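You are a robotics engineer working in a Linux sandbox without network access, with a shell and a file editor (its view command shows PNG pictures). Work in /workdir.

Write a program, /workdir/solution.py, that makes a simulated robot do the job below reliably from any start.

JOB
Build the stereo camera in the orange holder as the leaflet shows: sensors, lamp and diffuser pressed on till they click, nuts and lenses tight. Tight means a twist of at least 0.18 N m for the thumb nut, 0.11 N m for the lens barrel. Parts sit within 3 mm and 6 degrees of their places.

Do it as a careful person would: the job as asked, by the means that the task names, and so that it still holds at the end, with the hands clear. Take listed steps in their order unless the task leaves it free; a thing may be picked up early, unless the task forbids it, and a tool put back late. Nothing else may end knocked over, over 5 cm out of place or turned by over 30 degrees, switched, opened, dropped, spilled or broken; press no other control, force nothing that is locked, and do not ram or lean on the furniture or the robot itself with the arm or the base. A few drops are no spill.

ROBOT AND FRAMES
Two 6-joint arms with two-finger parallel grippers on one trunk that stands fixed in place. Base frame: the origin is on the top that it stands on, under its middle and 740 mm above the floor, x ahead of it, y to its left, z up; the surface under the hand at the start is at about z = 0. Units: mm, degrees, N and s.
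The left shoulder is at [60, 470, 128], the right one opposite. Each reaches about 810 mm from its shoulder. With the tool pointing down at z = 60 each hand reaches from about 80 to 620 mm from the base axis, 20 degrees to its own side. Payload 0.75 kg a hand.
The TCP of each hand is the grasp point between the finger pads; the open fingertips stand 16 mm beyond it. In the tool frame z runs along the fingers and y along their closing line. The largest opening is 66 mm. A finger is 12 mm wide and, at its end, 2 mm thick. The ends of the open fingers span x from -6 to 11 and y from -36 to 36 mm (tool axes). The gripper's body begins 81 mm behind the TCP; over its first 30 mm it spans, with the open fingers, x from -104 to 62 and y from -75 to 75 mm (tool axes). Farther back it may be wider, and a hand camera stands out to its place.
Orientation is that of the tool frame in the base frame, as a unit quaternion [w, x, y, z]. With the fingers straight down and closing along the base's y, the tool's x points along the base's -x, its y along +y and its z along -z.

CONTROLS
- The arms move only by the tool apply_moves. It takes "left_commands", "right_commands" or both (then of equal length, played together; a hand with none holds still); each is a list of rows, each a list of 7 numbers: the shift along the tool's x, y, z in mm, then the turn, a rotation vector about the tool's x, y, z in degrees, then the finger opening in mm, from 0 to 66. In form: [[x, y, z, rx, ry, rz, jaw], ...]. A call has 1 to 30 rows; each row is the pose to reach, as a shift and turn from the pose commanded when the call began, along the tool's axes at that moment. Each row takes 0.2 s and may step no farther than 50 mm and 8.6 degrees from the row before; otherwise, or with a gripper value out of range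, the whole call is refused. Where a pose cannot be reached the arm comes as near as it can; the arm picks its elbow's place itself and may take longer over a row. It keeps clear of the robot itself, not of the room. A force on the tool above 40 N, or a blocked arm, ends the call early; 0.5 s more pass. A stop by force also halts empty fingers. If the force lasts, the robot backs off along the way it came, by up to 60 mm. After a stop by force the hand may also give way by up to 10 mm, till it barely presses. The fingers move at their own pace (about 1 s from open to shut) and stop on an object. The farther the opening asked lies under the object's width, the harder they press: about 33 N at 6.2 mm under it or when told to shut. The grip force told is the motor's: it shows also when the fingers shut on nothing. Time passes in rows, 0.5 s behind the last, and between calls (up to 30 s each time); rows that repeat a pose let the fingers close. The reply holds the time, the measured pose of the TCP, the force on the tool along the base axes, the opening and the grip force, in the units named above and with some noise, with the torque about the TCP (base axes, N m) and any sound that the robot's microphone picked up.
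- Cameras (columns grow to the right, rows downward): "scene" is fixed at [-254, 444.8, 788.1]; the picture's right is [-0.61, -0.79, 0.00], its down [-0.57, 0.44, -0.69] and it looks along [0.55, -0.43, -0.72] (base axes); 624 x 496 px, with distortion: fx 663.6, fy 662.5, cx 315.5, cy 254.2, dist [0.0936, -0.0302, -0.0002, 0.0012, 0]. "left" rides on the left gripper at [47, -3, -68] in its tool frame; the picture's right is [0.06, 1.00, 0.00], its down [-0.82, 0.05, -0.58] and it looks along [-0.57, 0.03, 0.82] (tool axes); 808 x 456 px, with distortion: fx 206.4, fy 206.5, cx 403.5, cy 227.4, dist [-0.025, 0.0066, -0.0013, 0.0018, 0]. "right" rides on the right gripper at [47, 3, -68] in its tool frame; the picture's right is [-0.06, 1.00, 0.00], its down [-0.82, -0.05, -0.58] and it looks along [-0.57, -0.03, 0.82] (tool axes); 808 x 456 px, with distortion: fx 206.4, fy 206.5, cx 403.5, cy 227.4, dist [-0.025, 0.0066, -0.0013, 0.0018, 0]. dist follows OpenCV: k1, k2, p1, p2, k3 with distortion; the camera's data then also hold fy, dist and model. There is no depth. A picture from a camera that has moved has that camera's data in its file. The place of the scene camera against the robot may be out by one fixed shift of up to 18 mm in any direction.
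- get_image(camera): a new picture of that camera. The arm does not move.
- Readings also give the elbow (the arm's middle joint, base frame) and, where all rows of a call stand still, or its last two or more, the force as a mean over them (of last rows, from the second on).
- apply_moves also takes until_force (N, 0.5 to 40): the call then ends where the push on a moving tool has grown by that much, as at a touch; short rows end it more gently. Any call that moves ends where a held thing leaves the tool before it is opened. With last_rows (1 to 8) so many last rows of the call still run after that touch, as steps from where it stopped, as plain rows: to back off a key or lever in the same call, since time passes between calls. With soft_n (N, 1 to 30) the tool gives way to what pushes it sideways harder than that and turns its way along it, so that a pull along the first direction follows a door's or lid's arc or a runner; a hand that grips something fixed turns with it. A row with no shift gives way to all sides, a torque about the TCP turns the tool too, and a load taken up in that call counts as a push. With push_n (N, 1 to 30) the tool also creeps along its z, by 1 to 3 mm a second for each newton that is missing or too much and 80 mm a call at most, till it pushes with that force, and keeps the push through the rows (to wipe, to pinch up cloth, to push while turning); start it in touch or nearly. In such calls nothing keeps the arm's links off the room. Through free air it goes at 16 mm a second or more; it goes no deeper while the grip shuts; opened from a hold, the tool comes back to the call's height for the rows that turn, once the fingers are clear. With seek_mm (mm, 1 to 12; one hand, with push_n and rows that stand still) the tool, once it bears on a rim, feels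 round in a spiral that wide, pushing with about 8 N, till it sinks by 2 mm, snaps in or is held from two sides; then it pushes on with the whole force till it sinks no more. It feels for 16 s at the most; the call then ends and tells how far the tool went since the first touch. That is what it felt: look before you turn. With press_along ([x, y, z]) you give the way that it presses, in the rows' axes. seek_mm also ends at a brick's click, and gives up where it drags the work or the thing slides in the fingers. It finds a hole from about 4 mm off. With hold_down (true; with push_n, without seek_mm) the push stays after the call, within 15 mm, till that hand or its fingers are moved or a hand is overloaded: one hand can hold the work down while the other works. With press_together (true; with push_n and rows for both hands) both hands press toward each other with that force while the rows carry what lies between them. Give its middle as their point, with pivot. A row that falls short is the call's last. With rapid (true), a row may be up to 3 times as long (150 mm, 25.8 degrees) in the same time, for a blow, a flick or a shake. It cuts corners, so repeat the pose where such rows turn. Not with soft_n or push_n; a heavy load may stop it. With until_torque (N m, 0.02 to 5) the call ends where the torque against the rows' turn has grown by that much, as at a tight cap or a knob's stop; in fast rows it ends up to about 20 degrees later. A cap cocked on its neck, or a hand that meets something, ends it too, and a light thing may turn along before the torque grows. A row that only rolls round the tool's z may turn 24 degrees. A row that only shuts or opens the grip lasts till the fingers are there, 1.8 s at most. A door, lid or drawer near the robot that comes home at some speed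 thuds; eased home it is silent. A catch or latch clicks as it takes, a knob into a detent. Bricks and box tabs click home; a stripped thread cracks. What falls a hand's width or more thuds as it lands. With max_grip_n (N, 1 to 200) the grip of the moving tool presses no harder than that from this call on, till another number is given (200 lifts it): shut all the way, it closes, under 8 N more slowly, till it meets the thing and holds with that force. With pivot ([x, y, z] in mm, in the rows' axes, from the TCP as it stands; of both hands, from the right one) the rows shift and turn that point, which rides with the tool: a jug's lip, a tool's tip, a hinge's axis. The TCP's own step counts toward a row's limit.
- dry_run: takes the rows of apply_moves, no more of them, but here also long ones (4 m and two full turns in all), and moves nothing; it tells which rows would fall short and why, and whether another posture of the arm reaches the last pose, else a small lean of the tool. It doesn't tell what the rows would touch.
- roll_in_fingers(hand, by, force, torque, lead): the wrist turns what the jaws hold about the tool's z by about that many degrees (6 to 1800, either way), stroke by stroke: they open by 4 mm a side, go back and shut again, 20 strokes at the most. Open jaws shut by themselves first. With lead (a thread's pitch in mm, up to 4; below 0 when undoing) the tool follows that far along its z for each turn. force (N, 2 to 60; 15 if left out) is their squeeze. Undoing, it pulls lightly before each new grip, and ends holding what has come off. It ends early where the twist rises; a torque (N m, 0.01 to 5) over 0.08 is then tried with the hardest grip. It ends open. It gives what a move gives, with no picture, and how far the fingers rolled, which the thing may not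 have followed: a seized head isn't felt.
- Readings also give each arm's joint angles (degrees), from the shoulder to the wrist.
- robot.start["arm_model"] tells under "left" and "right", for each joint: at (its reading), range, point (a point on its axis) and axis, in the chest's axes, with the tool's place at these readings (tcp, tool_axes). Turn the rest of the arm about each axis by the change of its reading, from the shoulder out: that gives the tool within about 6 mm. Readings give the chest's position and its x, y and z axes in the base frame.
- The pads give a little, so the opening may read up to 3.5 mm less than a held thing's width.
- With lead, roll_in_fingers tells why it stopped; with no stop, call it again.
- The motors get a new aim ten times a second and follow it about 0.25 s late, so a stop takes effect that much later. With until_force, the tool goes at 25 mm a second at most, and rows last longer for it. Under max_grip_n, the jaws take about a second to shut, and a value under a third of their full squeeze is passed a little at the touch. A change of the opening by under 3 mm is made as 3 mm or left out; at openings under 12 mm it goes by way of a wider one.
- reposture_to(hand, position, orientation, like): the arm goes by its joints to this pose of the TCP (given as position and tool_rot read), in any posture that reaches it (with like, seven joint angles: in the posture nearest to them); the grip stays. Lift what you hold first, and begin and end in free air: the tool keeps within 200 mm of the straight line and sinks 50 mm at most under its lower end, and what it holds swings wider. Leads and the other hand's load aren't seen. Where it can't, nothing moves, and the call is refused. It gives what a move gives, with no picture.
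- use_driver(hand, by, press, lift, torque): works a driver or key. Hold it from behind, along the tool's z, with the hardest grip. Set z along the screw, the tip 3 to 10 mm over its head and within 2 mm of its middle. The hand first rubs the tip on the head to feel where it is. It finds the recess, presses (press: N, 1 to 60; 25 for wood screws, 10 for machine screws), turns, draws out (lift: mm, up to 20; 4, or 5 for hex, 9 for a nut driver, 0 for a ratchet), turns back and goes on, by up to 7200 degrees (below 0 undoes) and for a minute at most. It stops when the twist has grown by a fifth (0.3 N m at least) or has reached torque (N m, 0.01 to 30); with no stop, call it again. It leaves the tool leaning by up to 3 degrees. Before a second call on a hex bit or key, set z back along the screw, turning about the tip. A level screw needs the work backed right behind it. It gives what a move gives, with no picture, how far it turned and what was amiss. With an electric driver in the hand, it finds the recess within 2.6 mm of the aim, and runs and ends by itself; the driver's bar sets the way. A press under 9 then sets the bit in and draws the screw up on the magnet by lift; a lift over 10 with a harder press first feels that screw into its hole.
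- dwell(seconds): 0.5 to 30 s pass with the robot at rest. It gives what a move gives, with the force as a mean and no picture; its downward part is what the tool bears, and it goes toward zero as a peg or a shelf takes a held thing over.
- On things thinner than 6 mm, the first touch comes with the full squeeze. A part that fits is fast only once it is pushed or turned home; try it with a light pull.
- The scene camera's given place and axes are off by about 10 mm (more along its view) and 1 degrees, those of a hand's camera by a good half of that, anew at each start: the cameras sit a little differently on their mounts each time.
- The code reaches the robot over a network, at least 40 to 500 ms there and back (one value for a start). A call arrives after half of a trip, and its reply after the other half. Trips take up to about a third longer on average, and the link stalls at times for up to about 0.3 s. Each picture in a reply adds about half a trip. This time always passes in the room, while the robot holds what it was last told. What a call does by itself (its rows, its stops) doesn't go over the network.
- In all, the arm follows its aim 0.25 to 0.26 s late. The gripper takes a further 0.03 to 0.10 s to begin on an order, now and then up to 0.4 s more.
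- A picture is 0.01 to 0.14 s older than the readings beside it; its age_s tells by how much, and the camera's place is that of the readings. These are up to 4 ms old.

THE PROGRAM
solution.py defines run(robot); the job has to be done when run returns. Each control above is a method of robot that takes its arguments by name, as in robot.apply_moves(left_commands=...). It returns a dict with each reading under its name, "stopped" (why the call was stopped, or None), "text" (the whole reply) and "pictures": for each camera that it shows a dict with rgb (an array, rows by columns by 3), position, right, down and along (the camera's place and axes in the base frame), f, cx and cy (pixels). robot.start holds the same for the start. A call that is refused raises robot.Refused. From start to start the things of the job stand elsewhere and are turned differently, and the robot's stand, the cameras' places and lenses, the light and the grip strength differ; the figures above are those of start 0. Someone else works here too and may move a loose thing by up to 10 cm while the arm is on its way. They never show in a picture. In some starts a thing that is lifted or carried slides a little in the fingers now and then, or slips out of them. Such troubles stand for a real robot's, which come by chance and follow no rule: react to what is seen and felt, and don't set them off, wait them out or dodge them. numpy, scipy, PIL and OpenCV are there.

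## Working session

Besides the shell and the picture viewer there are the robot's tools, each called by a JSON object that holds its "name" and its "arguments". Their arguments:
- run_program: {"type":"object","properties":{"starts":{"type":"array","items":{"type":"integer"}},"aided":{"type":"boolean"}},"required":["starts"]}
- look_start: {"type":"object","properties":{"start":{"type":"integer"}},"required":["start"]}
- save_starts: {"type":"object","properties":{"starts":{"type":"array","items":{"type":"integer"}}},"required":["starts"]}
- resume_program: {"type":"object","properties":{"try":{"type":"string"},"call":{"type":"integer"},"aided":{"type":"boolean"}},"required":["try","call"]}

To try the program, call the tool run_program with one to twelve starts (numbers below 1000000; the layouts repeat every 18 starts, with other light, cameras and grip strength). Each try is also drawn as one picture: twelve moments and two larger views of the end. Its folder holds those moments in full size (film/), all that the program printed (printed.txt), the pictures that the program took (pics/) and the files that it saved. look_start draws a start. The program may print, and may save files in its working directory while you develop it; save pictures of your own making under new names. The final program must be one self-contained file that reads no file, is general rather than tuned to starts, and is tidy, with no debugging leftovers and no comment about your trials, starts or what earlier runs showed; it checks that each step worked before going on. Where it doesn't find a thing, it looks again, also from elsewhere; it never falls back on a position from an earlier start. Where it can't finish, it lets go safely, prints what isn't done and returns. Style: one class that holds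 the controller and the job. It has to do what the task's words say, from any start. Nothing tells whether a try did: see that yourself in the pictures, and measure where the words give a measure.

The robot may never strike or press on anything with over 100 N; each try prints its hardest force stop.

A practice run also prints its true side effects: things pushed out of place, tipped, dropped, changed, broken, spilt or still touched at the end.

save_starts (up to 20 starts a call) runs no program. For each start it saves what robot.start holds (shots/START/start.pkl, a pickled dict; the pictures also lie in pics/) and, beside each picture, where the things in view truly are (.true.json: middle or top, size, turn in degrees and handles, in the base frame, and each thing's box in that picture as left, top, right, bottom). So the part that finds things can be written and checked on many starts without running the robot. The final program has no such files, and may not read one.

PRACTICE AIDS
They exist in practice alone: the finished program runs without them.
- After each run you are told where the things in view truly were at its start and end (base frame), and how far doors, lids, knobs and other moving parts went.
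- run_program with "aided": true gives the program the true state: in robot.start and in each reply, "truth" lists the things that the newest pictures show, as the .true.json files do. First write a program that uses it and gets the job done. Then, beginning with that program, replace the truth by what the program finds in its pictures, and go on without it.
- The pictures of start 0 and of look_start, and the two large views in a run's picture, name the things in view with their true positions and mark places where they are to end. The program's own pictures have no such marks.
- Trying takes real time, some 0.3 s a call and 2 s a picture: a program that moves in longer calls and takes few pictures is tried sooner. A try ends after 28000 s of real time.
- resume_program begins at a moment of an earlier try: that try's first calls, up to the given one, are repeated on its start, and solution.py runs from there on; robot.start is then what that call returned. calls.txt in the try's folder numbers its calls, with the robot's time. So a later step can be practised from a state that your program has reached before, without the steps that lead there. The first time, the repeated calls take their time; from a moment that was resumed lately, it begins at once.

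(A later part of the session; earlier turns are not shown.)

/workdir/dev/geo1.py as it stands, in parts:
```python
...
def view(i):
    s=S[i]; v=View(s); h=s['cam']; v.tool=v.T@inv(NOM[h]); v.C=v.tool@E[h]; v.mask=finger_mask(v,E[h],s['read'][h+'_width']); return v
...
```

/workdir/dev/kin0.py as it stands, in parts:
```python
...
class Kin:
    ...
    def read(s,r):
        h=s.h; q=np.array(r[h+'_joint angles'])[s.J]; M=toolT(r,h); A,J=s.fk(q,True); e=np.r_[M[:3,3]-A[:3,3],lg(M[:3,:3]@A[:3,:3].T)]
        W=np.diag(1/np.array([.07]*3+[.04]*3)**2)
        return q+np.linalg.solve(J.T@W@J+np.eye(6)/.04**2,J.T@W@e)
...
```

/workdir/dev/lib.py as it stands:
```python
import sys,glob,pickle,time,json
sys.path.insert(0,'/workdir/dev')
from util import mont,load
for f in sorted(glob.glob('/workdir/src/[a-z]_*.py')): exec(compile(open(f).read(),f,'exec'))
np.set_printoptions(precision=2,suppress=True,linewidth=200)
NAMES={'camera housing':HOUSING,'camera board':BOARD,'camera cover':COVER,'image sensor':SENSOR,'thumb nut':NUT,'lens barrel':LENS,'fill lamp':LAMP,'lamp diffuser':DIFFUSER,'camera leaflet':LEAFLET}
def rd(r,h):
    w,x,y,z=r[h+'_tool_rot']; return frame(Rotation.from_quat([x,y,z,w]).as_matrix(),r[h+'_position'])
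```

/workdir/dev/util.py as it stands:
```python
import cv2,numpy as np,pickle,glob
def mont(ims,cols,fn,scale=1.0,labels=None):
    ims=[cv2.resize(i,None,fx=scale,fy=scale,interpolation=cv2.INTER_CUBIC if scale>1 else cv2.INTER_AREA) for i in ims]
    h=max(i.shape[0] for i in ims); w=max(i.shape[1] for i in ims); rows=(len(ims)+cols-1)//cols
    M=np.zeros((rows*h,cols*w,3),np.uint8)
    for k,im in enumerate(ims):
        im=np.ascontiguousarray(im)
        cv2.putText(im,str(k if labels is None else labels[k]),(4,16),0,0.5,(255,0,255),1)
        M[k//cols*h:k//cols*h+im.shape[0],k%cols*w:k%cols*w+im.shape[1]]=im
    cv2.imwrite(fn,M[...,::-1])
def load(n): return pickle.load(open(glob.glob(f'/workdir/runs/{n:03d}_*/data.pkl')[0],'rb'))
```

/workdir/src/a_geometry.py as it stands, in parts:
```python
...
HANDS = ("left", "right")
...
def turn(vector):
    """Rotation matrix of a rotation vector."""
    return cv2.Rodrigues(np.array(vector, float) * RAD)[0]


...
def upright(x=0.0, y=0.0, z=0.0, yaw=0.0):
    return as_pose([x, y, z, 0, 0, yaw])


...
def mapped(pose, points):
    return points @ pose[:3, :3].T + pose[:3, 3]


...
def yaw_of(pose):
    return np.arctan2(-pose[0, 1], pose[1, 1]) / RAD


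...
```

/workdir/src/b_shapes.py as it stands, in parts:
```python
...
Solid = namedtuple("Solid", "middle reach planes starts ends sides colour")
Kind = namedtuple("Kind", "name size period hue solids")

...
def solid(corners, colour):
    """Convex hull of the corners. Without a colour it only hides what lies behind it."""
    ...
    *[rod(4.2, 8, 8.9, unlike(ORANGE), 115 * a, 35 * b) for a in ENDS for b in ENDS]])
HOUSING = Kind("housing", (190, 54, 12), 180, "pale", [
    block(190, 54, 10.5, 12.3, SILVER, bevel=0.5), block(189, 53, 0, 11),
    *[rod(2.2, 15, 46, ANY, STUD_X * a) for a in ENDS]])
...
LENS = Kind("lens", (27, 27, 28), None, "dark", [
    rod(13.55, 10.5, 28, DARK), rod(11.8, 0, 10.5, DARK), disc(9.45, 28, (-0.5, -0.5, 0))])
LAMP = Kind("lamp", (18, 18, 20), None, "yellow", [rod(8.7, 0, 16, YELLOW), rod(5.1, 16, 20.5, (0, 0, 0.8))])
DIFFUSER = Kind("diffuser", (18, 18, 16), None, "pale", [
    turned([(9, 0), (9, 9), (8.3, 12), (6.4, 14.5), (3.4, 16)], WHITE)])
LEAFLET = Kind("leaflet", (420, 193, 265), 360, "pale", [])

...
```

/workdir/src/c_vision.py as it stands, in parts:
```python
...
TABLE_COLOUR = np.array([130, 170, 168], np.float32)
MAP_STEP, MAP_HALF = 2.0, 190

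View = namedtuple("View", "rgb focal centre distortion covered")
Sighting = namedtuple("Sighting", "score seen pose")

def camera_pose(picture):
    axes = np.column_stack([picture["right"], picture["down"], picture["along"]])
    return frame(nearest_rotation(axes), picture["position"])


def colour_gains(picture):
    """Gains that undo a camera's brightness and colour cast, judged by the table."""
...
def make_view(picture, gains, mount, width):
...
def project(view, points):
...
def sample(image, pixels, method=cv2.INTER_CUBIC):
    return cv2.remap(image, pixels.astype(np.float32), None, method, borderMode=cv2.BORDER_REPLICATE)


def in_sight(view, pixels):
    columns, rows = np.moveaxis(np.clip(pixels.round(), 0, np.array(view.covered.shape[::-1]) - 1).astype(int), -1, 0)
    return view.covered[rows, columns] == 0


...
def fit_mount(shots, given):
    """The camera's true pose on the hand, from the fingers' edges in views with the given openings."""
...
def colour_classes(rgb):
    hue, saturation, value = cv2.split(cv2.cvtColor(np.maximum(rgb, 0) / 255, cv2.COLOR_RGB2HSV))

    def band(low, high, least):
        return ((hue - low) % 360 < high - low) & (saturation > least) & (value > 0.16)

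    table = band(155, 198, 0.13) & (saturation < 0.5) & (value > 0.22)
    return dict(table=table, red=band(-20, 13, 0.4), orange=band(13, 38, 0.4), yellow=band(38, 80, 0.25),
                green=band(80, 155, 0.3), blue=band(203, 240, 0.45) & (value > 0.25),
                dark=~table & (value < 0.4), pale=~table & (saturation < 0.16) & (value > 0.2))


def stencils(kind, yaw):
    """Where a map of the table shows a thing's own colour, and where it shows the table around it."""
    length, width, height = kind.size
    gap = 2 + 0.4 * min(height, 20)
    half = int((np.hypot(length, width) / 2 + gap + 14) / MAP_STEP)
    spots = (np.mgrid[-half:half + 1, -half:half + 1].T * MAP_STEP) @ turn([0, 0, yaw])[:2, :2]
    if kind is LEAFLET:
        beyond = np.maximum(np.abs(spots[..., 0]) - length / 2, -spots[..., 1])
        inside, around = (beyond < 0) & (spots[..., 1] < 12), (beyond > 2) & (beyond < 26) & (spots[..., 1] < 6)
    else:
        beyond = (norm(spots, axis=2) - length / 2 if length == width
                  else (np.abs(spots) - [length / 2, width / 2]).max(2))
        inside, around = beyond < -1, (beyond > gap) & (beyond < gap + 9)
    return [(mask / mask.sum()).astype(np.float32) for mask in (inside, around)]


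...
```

```bash
cd /workdir; python3 - <<'E'
s=open('src/c_vision.py').read()
s=s[:s.index('def stencils')]
s=s.replace('MAP_STEP, MAP_HALF = 2.0, 190\n','MAP_LEVEL, MAP_HALF = 6.0, 400\n')
s=s.replace('Sighting = namedtuple("Sighting", "score seen pose")','Chart = namedtuple("Chart", "corner eye seen classes")\nSighting = namedtuple("Sighting", "score seen pose")')
s+='''def chart_of(view, camera):
    """The view's colours laid out on the table, with one cell for each millimetre."""
    eye = camera[:3, 3]
    half = int(min(MAP_HALF, 1.5 * eye[2]))
    offsets = np.mgrid[-half:half + 1, -half:half + 1].T.astype(np.float32)
    points = np.dstack([offsets, np.full(offsets.shape[:2], MAP_LEVEL - eye[2])]) @ camera[:3, :3]
    pixels = project(view, points)
    seen = in_sight(view, pixels) & (points[..., 2] > 20) & (norm(offsets, axis=2) < half)
    classes = colour_classes(sample(view.rgb, pixels, cv2.INTER_LINEAR))
    return Chart(eye[:2] - half, eye, seen, {hue: cells & seen for hue, cells in classes.items()})


def shadow(chart, kind, pose):
    """Outline of a thing's main body on a chart, in cells."""
    body = kind.solids[:2 if kind in (HOUSING, LENS) else 1]
    rays = mapped(pose, np.vstack([piece.starts for piece in body] + [piece.ends for piece in body])) - chart.eye
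    spots = chart.eye[:2] + rays[:, :2] * (MAP_LEVEL - chart.eye[2]) / rays[:, 2:] - chart.corner
    return cv2.convexHull(spots.astype(np.float32))[:, 0]


def centroid(polygon):
    moments = cv2.moments(polygon)
    return np.array([moments["m10"], moments["m01"]]) / moments["m00"]


def match(chart, kind, pose, patch):
    """How well a thing at the pose, with the table around it, explains a patch of its colour."""
    corners = shadow(chart, kind, pose).round().astype(np.int32)
    both = np.vstack([corners, patch])
    low, high = np.maximum(both.min(0) - 10, 0), both.max(0) + 11
    window = np.s_[low[1]:high[1], low[0]:high[0]]
    seen = chart.seen[window]
    expected, shown = (cv2.fillPoly(np.zeros(seen.shape, np.uint8), [polygon - low], 1) for polygon in (corners, patch))
    around = (cv2.dilate(expected, np.ones((17, 17))) > cv2.dilate(expected, np.ones((7, 7)))) & seen
    overlap = (expected & shown & seen).sum() / max(((expected | shown) & seen).sum(), 1)
    clear = chart.classes["table"][window][around].sum() / max(around.sum(), 1)
    share = min((expected & seen).sum() / cv2.contourArea(corners), 1)
    least = 0.9 if kind.size[0] < 50 else 0.6
    return Sighting(overlap * min(0.25 + clear, 1) * min(share / least, 1), share, pose)


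def sightings(chart, kind):
    """Places where the chart shows a patch of a thing's colour, size and shape, the best first."""
    length, width, _ = kind.size
    cells = chart.classes[kind.hue] | (chart.classes["dark"] & (kind is HOUSING))
    cells = cv2.morphologyEx(cells.astype(np.uint8), cv2.MORPH_CLOSE, np.ones((3, 3)))
    cells = cv2.morphologyEx(cells, cv2.MORPH_OPEN, np.ones((11, 11) if kind is HOUSING else (3, 3)))
    found = []
    for contour in cv2.findContours(cells, cv2.RETR_LIST, cv2.CHAIN_APPROX_SIMPLE)[0]:
        patch = cv2.convexHull(contour)[:, 0]
        if not 0.3 < cv2.contourArea(patch) / (length * width) < 3:
            continue
        middle, sides, angle = cv2.minAreaRect(patch)
        yaw = angle + 90 * (sides[1] > sides[0])
        middle = centroid(patch) if length == width else np.array(middle)
        pose = upright(*(middle + chart.corner), 0, yaw)
        for _ in range(2):
            pose[:2, 3] += middle - centroid(shadow(chart, kind, pose))
        slack = max(length - max(sides), 0) / 2
        tries = [match(chart, kind, pose @ upright(shift), patch) for shift in (0, slack, -slack)]
        found.append(max(tries, key=lambda sighting: sighting.score))
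    return sorted((sighting for sighting in found if sighting.score > 0.5), key=lambda sighting: -sighting.score)


def find_leaflet(charts):
    """Pose of the leaflet's lower edge, with y toward its back: a pale strip that ends on the table."""
    step, corner = 4.0, np.array([200.0, -600.0])
    grid = np.mgrid[:170, :300].T * step + corner
    pale, table = (sum(cv2.remap(chart.classes[hue].astype(np.float32), (grid - chart.corner).astype(np.float32),
                                 None, cv2.INTER_NEAREST) for chart in charts) for hue in ("pale", "table"))
    paleness = ((pale - table) / (pale + table + 0.2)).astype(np.float32)
    best = (0.0, None)
    for yaw in range(-135, -44, 2):
        x, y = np.moveaxis((np.mgrid[-64:65, -64:65].T * step) @ turn([0, 0, yaw])[:2, :2], -1, 0)
        beyond, line = np.abs(x) - LEAFLET.size[0] / 2, (y > 1) & (y < 13)
        zones = [(line & (beyond < 0), 1), (line & (beyond < 0) & (beyond > -25), 1),
                 ((y < -1) & (y > -16) & (beyond < 0), -1), (line & (beyond > 4) & (beyond < 35), -1)]
        merit = np.prod([0.5 + 0.5 * sign * cv2.filter2D(paleness, -1, (zone / zone.sum()).astype(np.float32),
                                                         borderType=cv2.BORDER_CONSTANT) for zone, sign in zones], 0)
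        spot = np.unravel_index(merit.argmax(), merit.shape)
        if merit[spot] > best[0]:
            best = merit[spot], upright(*grid[spot], 0, yaw)
    return Sighting(best[0], 1.0, best[1])
'''
open('src/c_vision.py','w').write(s)
E
cat > dev/t_det.py <<'E'
from lib import *
for s in map(int,sys.argv[1:]):
    st,out=pickle.load(open(f'/workdir/runs/007_start{s}/data.pkl','rb'))
    truth={}
    for o in out:
        for t in (o[3] or []): truth[(t['name'],tuple(t['centre'][:2]))]=t
    got={}; false=[]; charts=[]; t0=time.time()
    for h in HANDS:
        p0=st['pictures'][h]; given=inv(rd(st,h))@camera_pose(p0); g=colour_gains(p0)
        shots=[(p0,st)]+[(o[1],o[2]) for o in out if o[0]==h]
        m=fit_mount([(make_view(p,g,given,r[h+'_width']),r[h+'_width']) for p,r in shots[:1]],given)
        for i,(p,r) in enumerate(shots):
            v=make_view(p,g,m,r[h+'_width']); ch=chart_of(v,rd(r,h)@m); charts.append(ch)
            for kind in (HOLDER,HOUSING,BOARD,COVER,SENSOR,NUT,LENS,LAMP,DIFFUSER):
                for f in sightings(ch,kind):
                    c=f.pose[:2,3]
                    ts=[(norm(np.array(k[1])-c),k) for k in truth if NAMES[k[0]] is kind]; d,k=min(ts) if ts else (999,None)
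                    if kind is HOLDER: got.setdefault(('holder',),[]).append(f.score)
                    elif d<45: got.setdefault((kind.name,k[1]),[]).append(f.score)
                    else: false.append((round(f.score,2),kind.name,h[0]+str(i),*c.round().astype(int).tolist()))
    for k in truth:
        if 'leaf' not in k[0]: got.setdefault((NAMES[k[0]].name,k[1]),[])
    L=find_leaflet(charts); T=[t for k,t in truth.items() if 'leaf' in k[0]][0]
    print(s,round(time.time()-t0,1),'leaflet',round(L.score,2),mapped(L.pose,np.array([0,96,0]))[:2]-T['centre'][:2],round(yaw_of(L.pose)-T['yaw']))
    print('  ',*[f'{k[0]}:{max(got[k],default=0):.2f}x{len(got[k])}' for k in sorted(got,key=str)])
    print('   false',*[' '.join(map(str,[f'{f[0]:.2f}',*f[1:]]))+';' for f in sorted(false)[::-1][:5]])
E
cd dev; time python3 t_det.py 19 21 23 25 27 29 32 33
```

```text
19 2.0 leaflet 0.55 [-6.13 12.98] 1
   board:0.97x4 cover:0.98x2 diffuser:0.95x4 holder:0.97x6 housing:0.96x1 lamp:0.95x3 lens:0.56x1 lens:0.91x3 nut:0.94x4 nut:0.95x4 sensor:0.87x4 sensor:0.82x1
   false 0.86 diffuser r2 268 -276; 0.81 lamp r2 238 69; 0.80 lamp r0 269 263; 0.79 lamp l2 248 103; 0.76 lamp l3 282 302;
21 1.8 leaflet 0.73 [-3.01  1.68] 1
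   board:0.98x3 cover:0.96x3 diffuser:0.97x5 holder:0.98x5 housing:0.87x2 lamp:0.84x3 lens:0.83x1 lens:0.89x4 nut:0.91x3 nut:0.88x5 sensor:0.85x4 sensor:0.84x2
   false 0.93 diffuser r2 152 -324; 0.78 housing r2 565 -140; 0.78 diffuser r0 257 68; 0.77 lamp l3 196 -42; 0.74 lamp l2 196 -41;
23 1.9 leaflet 0.46 [-8.01 -6.32] 1
   board:0.98x6 cover:0.99x4 diffuser:0.94x1 holder:0.96x4 housing:0.95x1 lamp:0.97x3 lens:0.86x1 lens:0.93x3 nut:0.75x4 nut:0.95x4 sensor:0.88x2 sensor:0.92x3
   false 0.87 diffuser r0 337 -130; 0.78 lamp r3 330 -207; 0.75 lamp l0 330 -214; 0.70 diffuser r2 214 -423; 0.67 housing r2 139 -474;
25 1.9 leaflet 0.51 [ 7.99 -5.68] 1
   board:0.98x3 cover:0.96x3 diffuser:0.93x2 holder:0.96x7 housing:0.90x4 lamp:0.83x3 lens:0.76x3 lens:0.84x1 nut:0.79x3 nut:0.95x4 sensor:0.00x0 sensor:0.79x3
   false 0.98 housing l2 573 184; 0.90 diffuser r2 162 -246; 0.83 lamp r1 392 -79; 0.82 lamp r0 327 131; 0.74 lamp r2 314 114;
27 1.8 leaflet 0.54 [8.99 3.68] 1
   board:0.00x0 cover:0.99x4 diffuser:0.93x2 holder:0.97x4 housing:0.95x3 lamp:0.86x3 lens:0.77x2 lens:0.67x1 nut:0.80x1 nut:0.94x1 sensor:0.90x3 sensor:0.84x1
   false 0.80 lamp r2 197 34; 0.71 housing l2 143 464; 0.67 nut r3 146 97; 0.67 diffuser l3 131 -122; 0.63 housing r2 151 -473;
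29 1.9 leaflet 0.4 [ 3.87 -3.02] 0
   board:0.96x2 cover:0.99x4 diffuser:0.94x4 holder:0.98x4 housing:0.93x1 lamp:0.91x1 lens:0.83x2 lens:0.66x2 nut:0.94x3 nut:0.96x4 sensor:0.85x1 sensor:0.79x2
   false 0.96 diffuser r2 167 -221; 0.79 housing l3 382 237; 0.77 diffuser r2 534 -98; 0.76 lamp l0 264 -33; 0.75 lamp r3 231 -288;
32 1.8 leaflet 0.38 [ 2.87 10.98] -3
   board:0.91x2 cover:0.98x4 diffuser:0.96x5 holder:0.98x4 housing:0.94x1 lamp:0.94x1 lens:0.81x2 lens:0.84x2 nut:0.87x3 nut:0.96x4 sensor:0.90x3 sensor:0.92x3
   false 0.82 diffuser r2 131 -364; 0.81 lamp l0 283 -169; 0.79 lamp r3 252 -203; 0.77 housing l2 150 501; 0.76 nut l2 276 -149;
33 1.8 leaflet 0.38 [1.28 0.3 ] 2
   board:0.98x2 cover:0.98x3 diffuser:0.93x3 holder:0.99x3 housing:0.00x0 lamp:0.90x4 lens:0.81x1 lens:0.92x3 nut:0.91x2 nut:0.96x2 sensor:0.79x3 sensor:0.79x1
   false 0.87 diffuser r1 369 -223; 0.80 lamp r3 135 47; 0.73 diffuser r3 113 -297; 0.72 nut r2 166 13; 0.72 lamp r2 206 95;
real	0m15.516s
user	0m15.188s
sys	0m0.850s
```

```bash
cd /workdir; cat > dev/t_det2.py <<'E'
from lib import *
ims=[]
PAL=dict(table=(0,90,90),red=(255,0,0),orange=(255,140,0),yellow=(255,255,0),green=(0,255,0),blue=(0,0,255),dark=(90,0,90),pale=(255,255,255))
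def crop(s,name,k=0,half=60,best=True):
    st,out=pickle.load(open(f'/workdir/runs/007_start{s}/data.pkl','rb')); truth={}
    for o in out:
        for t in (o[3] or []): truth[(t['name'],tuple(t['centre'][:2]))]=t
    c=np.array(sorted([kk for kk in truth if name in kk[0]],key=str)[k][1]); res=[]
    for h in HANDS:
        p0=st['pictures'][h]; given=inv(rd(st,h))@camera_pose(p0); g=colour_gains(p0)
        shots=[(p0,st)]+[(o[1],o[2]) for o in out if o[0]==h]
        m=fit_mount([(make_view(p,g,given,r[h+'_width']),r[h+'_width']) for p,r in shots[:1]],given)
        for p,r in shots:
            v=make_view(p,g,m,r[h+'_width']); cam=rd(r,h)@m; P=mapped(inv(cam),np.r_[c,5]); u=project(v,P)
            if P[2]>0 and 0<u[0]<808 and -20<u[1]<456 and not v.covered[max(4,int(u[1])),int(u[0])]: res.append((norm(cam[:2,3]-c),v,u))
    print(s,name,c,len(res))
    if not res: return
    _,v,u=min(res,key=lambda a:a[0]); im=cv2.getRectSubPix(v.rgb,(2*half,2*half),tuple(u)); im=cv2.resize(im,(240,240),interpolation=cv2.INTER_CUBIC); cl=colour_classes(im); lab=np.zeros((240,240,3),np.uint8)
    for kk,col in PAL.items(): lab[cl[kk]]=col
    ims.append(np.hstack([np.clip(im,0,255).astype(np.uint8),lab]))
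crop(27,'board',half=100);crop(33,'housing',half=100);crop(25,'sensor',0,25);crop(25,'sensor',1,25);crop(21,'lens',0,25);crop(19,'lens',0,25);crop(23,'nut',0,25);crop(25,'lamp',0,25);crop(29,'lens',1,25)
mont(ims,3,'/workdir/v/a.png')
E
cd dev; python3 t_det2.py
```

```text
27 board [ 51. 205.] 2
33 housing [ -4. 281.] 1
25 sensor [512. 444.] 2
25 sensor [578. 352.] 4
21 lens [ 155. -314.] 2
19 lens [155. 132.] 4
23 nut [ 270. -108.] 4
25 lamp [ 436. -102.] 4
29 lens [ 174. -226.] 3
```

View /workdir/v/a.png

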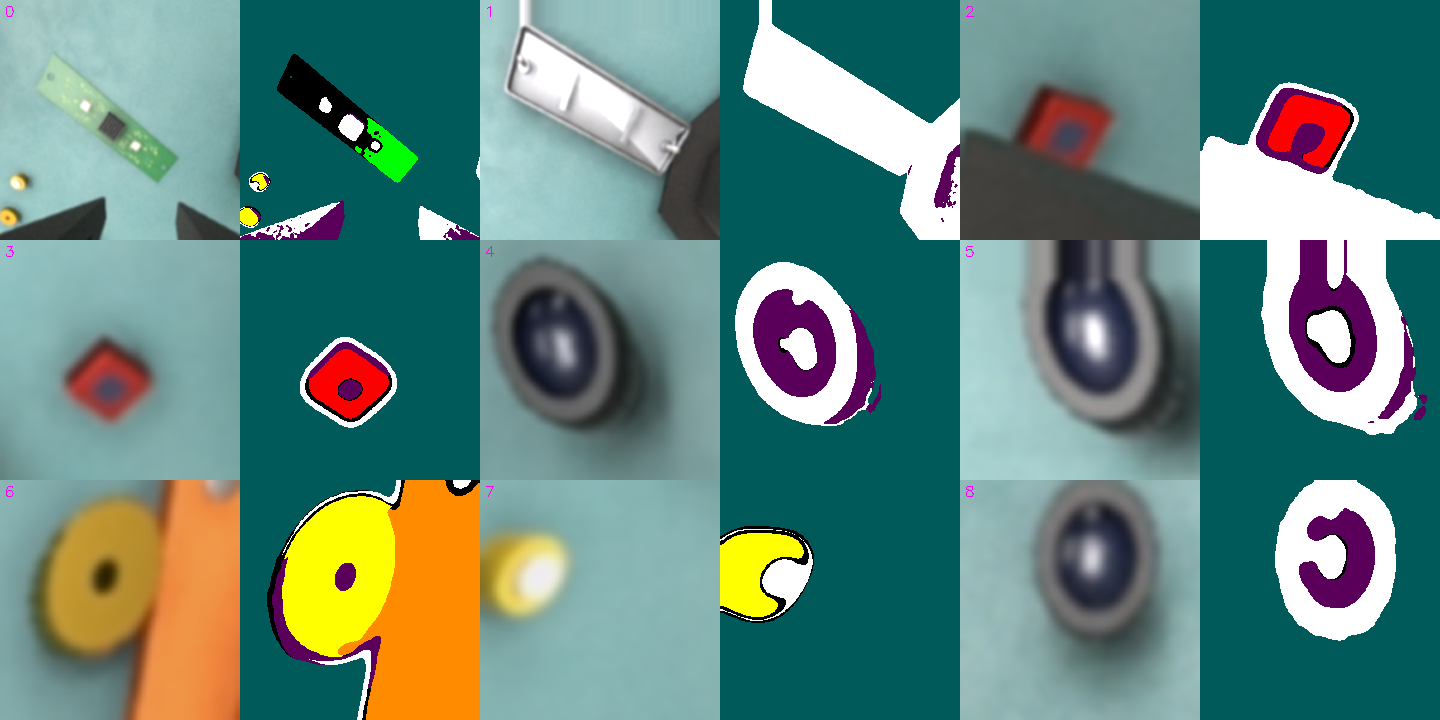

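```bash
cd /workdir; python3 - <<'E'
s=open('src/c_vision.py').read()
a=s.index('    table = band(155'); b=s.index('def chart_of')
s=s[:a]+'''    table = band(152, 198, 0.13) & (saturation < 0.5) & (value > 0.22)
    grey = ~table & (saturation < 0.17)
    return dict(table=table, red=band(-20, 13, 0.35), orange=band(13, 34, 0.35), yellow=band(34, 75, 0.22),
                green=band(75, 150, 0.16), blue=band(203, 240, 0.35) & (value > 0.25),
                dark=~table & (value < 0.4) | (grey | band(200, 260, 0.1)) & (value < 0.62),
                grey=grey & (value > 0.15), pale=grey & (value > 0.42), white=grey & (value > 0.62))


'''+s[b:]
a=s.index('    share = min((expected'); b=s.index('def find_leaflet')
s=s[:a]+'''    share = min((expected & seen).sum() / cv2.contourArea(corners), 1)
    score = overlap * min(0.25 + clear, 1) * min(share / (0.9 if kind.size[0] < 50 else 0.6), 1)
    if kind.hues == ("yellow",):
        top = on_chart(chart, mapped(pose, np.array([[0, 0, kind.size[2]]])))[0]
        white = cv2.getRectSubPix(chart.classes["white"].astype(np.float32), (5, 5), tuple(top)).mean() > 0.3
        score *= 1 if white == (kind is LAMP) else 0.7
    return Sighting(score, share, pose)


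def patches(chart, kind):
    """Convex outlines of the patches that have a thing's colour and roughly its size."""
    for hue in kind.hues:
        cells = cv2.morphologyEx(chart.classes[hue].astype(np.uint8), cv2.MORPH_CLOSE, np.ones((3, 3)))
        cells = cv2.morphologyEx(cells, cv2.MORPH_OPEN, np.ones((11, 11) if kind is HOUSING else (4, 4)), anchor=(-1, -1))
        for contour in cv2.findContours(cells, cv2.RETR_LIST, cv2.CHAIN_APPROX_SIMPLE)[0]:
            patch = cv2.convexHull(contour)[:, 0]
            if 0.3 < cv2.contourArea(patch) / np.prod(kind.size[:2]) < 3:
                yield patch


def sightings(chart, kind):
    """Places where the chart shows a thing of this kind standing on the table, the best first."""
    length, width, _ = kind.size
    found = []
    for patch in patches(chart, kind):
        middle, sides, angle = cv2.minAreaRect(patch)
        middle = centroid(patch) if length == width else np.array(middle)
        pose = upright(*(middle + chart.corner), 0, angle + 90 * (sides[1] > sides[0]))
        for _ in range(2):
            pose[:2, 3] += middle - centroid(shadow(chart, kind, pose))
        slack = max(length - max(sides), 0) / 2
        tries = [match(chart, kind, pose @ upright(shift), patch) for shift in (0, slack, -slack)]
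        found.append(max(tries, key=lambda sighting: sighting.score))
    return sorted((sighting for sighting in found if sighting.score > 0.5), key=lambda sighting: -sighting.score)


'''+s[b:]
s=s.replace('(4, 4)), anchor=(-1, -1))','(5, 5)))')
a=s.index('def shadow'); b=s.index('def centroid')
s=s[:a]+'''def on_chart(chart, points):
    rays = points - chart.eye
    return chart.eye[:2] + rays[:, :2] * (MAP_LEVEL - chart.eye[2]) / rays[:, 2:] - chart.corner


def shadow(chart, kind, pose):
    """Outline of a thing's main body on a chart."""
    body = kind.solids[:2 if kind in (HOUSING, LENS) else 1]
    corners = np.vstack([ends for piece in body for ends in (piece.starts, piece.ends)])
    return cv2.convexHull(on_chart(chart, mapped(pose, corners)).astype(np.float32))[:, 0]


'''+s[b:]
open('src/c_vision.py','w').write(s)
s=open('src/b_shapes.py').read()
s=s.replace('name size period hue solids','name size period hues solids')
for k in('orange','green','red','blue','yellow','dark'): s=s.replace(f', "{k}", [',f', ("{k}",), [')
s=s.replace('180, "pale", [','180, ("pale", "grey"), [').replace('None, "pale", [','None, ("white", "pale"), [')
s=s.replace('''360, "pale", [])''','''360, ("pale",), [
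    solid(np.array([[x, y, z] for x in (-212, 212) for y, z in ((-2, 0), (195, 0), (195, 268))], float), None)])''')
open('src/b_shapes.py','w').write(s)
E
cd dev; time python3 t_det.py 19 21 23 25 27 29 32 33 | cut -c1-200
```

```text
19 1.9 leaflet 0.56 [-6.13 12.98] 1
   board:0.98x4 cover:0.98x2 diffuser:0.97x8 holder:0.97x6 housing:0.97x2 lamp:0.95x3 lens:0.78x2 lens:0.91x3 nut:0.93x4 nut:0.96x4 sensor:0.85x4 sensor:0.84x1
   false 0.59 housing r2 149 -486; 0.56 nut l2 241 -86; 0.56 lamp r2 238 69; 0.56 lamp r0 269 263; 0.56 lamp l2 249 102;
21 1.9 leaflet 0.73 [-3.01  1.68] 1
   board:0.99x3 cover:0.96x3 diffuser:0.95x10 holder:0.99x6 housing:0.87x3 lamp:0.75x3 lens:0.85x1 lens:0.89x4 nut:0.91x3 nut:0.91x5 sensor:0.85x4 sensor:0.85x2
   false 0.78 housing r2 565 -140; 0.78 housing r2 565 -140; 0.74 housing l1 756 351; 0.72 housing l2 135 466; 0.72 housing l1 756 330;
23 1.9 leaflet 0.47 [-8.01 -6.32] 1
   board:0.98x6 cover:0.99x4 diffuser:0.94x2 holder:0.96x4 housing:0.95x3 lamp:0.92x3 lens:0.85x1 lens:0.93x3 nut:0.76x4 nut:0.94x4 sensor:0.88x2 sensor:0.93x3
   false 0.67 housing r1 556 -649; 0.65 housing l1 432 671; 0.65 housing l1 432 671; 0.64 housing r2 139 -474; 0.64 housing r1 562 -649;
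25 1.8 leaflet 0.51 [ 7.99 -5.68] 1
   board:0.96x3 cover:0.96x3 diffuser:0.92x4 holder:0.95x7 housing:0.90x7 lamp:0.72x3 lens:0.90x3 lens:0.82x1 nut:0.79x3 nut:0.93x4 sensor:0.00x0 sensor:0.82x3
   false 0.98 housing l2 573 184; 0.98 housing l2 573 183; 0.78 diffuser r1 683 -159; 0.78 diffuser r1 683 -159; 0.77 housing l3 216 277;
27 1.8 leaflet 0.58 [8.99 3.68] 1
   board:0.96x1 cover:0.98x4 diffuser:0.94x4 holder:0.96x4 housing:0.95x6 lamp:0.85x3 lens:0.76x2 lens:0.70x3 nut:0.79x1 nut:0.96x1 sensor:0.92x2 sensor:0.84x1
   false 0.71 housing l2 143 464; 0.68 diffuser l0 193 49; 0.66 lens r1 349 -155; 0.66 diffuser l0 194 49; 0.65 nut r3 145 97;
29 1.8 leaflet 0.39 [ 3.87 -3.02] 0
   board:0.95x2 cover:0.98x4 diffuser:0.94x4 holder:0.97x4 housing:0.93x2 lamp:0.83x1 lens:0.85x2 lens:0.93x2 nut:0.93x3 nut:0.93x4 sensor:0.00x0 sensor:0.82x2
   false 0.79 housing l3 382 237; 0.79 housing l3 382 237; 0.78 diffuser r2 534 -98; 0.78 diffuser r2 534 -98; 0.62 housing r2 590 -245;
32 1.8 leaflet 0.38 [ 2.87 10.98] -3
   board:0.94x2 cover:0.98x4 diffuser:0.96x10 holder:0.98x4 housing:0.94x2 lamp:0.87x1 lens:0.79x2 lens:0.86x2 nut:0.90x3 nut:0.97x4 sensor:0.91x3 sensor:0.93x3
   false 0.76 nut l2 276 -149; 0.76 housing l2 149 500; 0.59 nut r3 119 -194; 0.57 lamp l0 284 -169; 0.54 lamp r3 252 -203;
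33 1.8 leaflet 0.39 [1.28 0.3 ] 2
   board:0.97x2 cover:0.97x3 diffuser:0.92x4 holder:0.99x3 housing:0.96x1 lamp:0.88x3 lens:0.83x1 lens:0.92x3 nut:0.90x2 nut:0.95x2 sensor:0.78x3 sensor:0.82x1
   false 0.70 housing r2 390 -578; 0.70 housing r2 390 -578; 0.65 diffuser l2 148 57; 0.64 diffuser r2 536 -106; 0.64 diffuser r2 536 -106;
real	0m15.062s
user	0m15.077s
sys	0m0.684s
```

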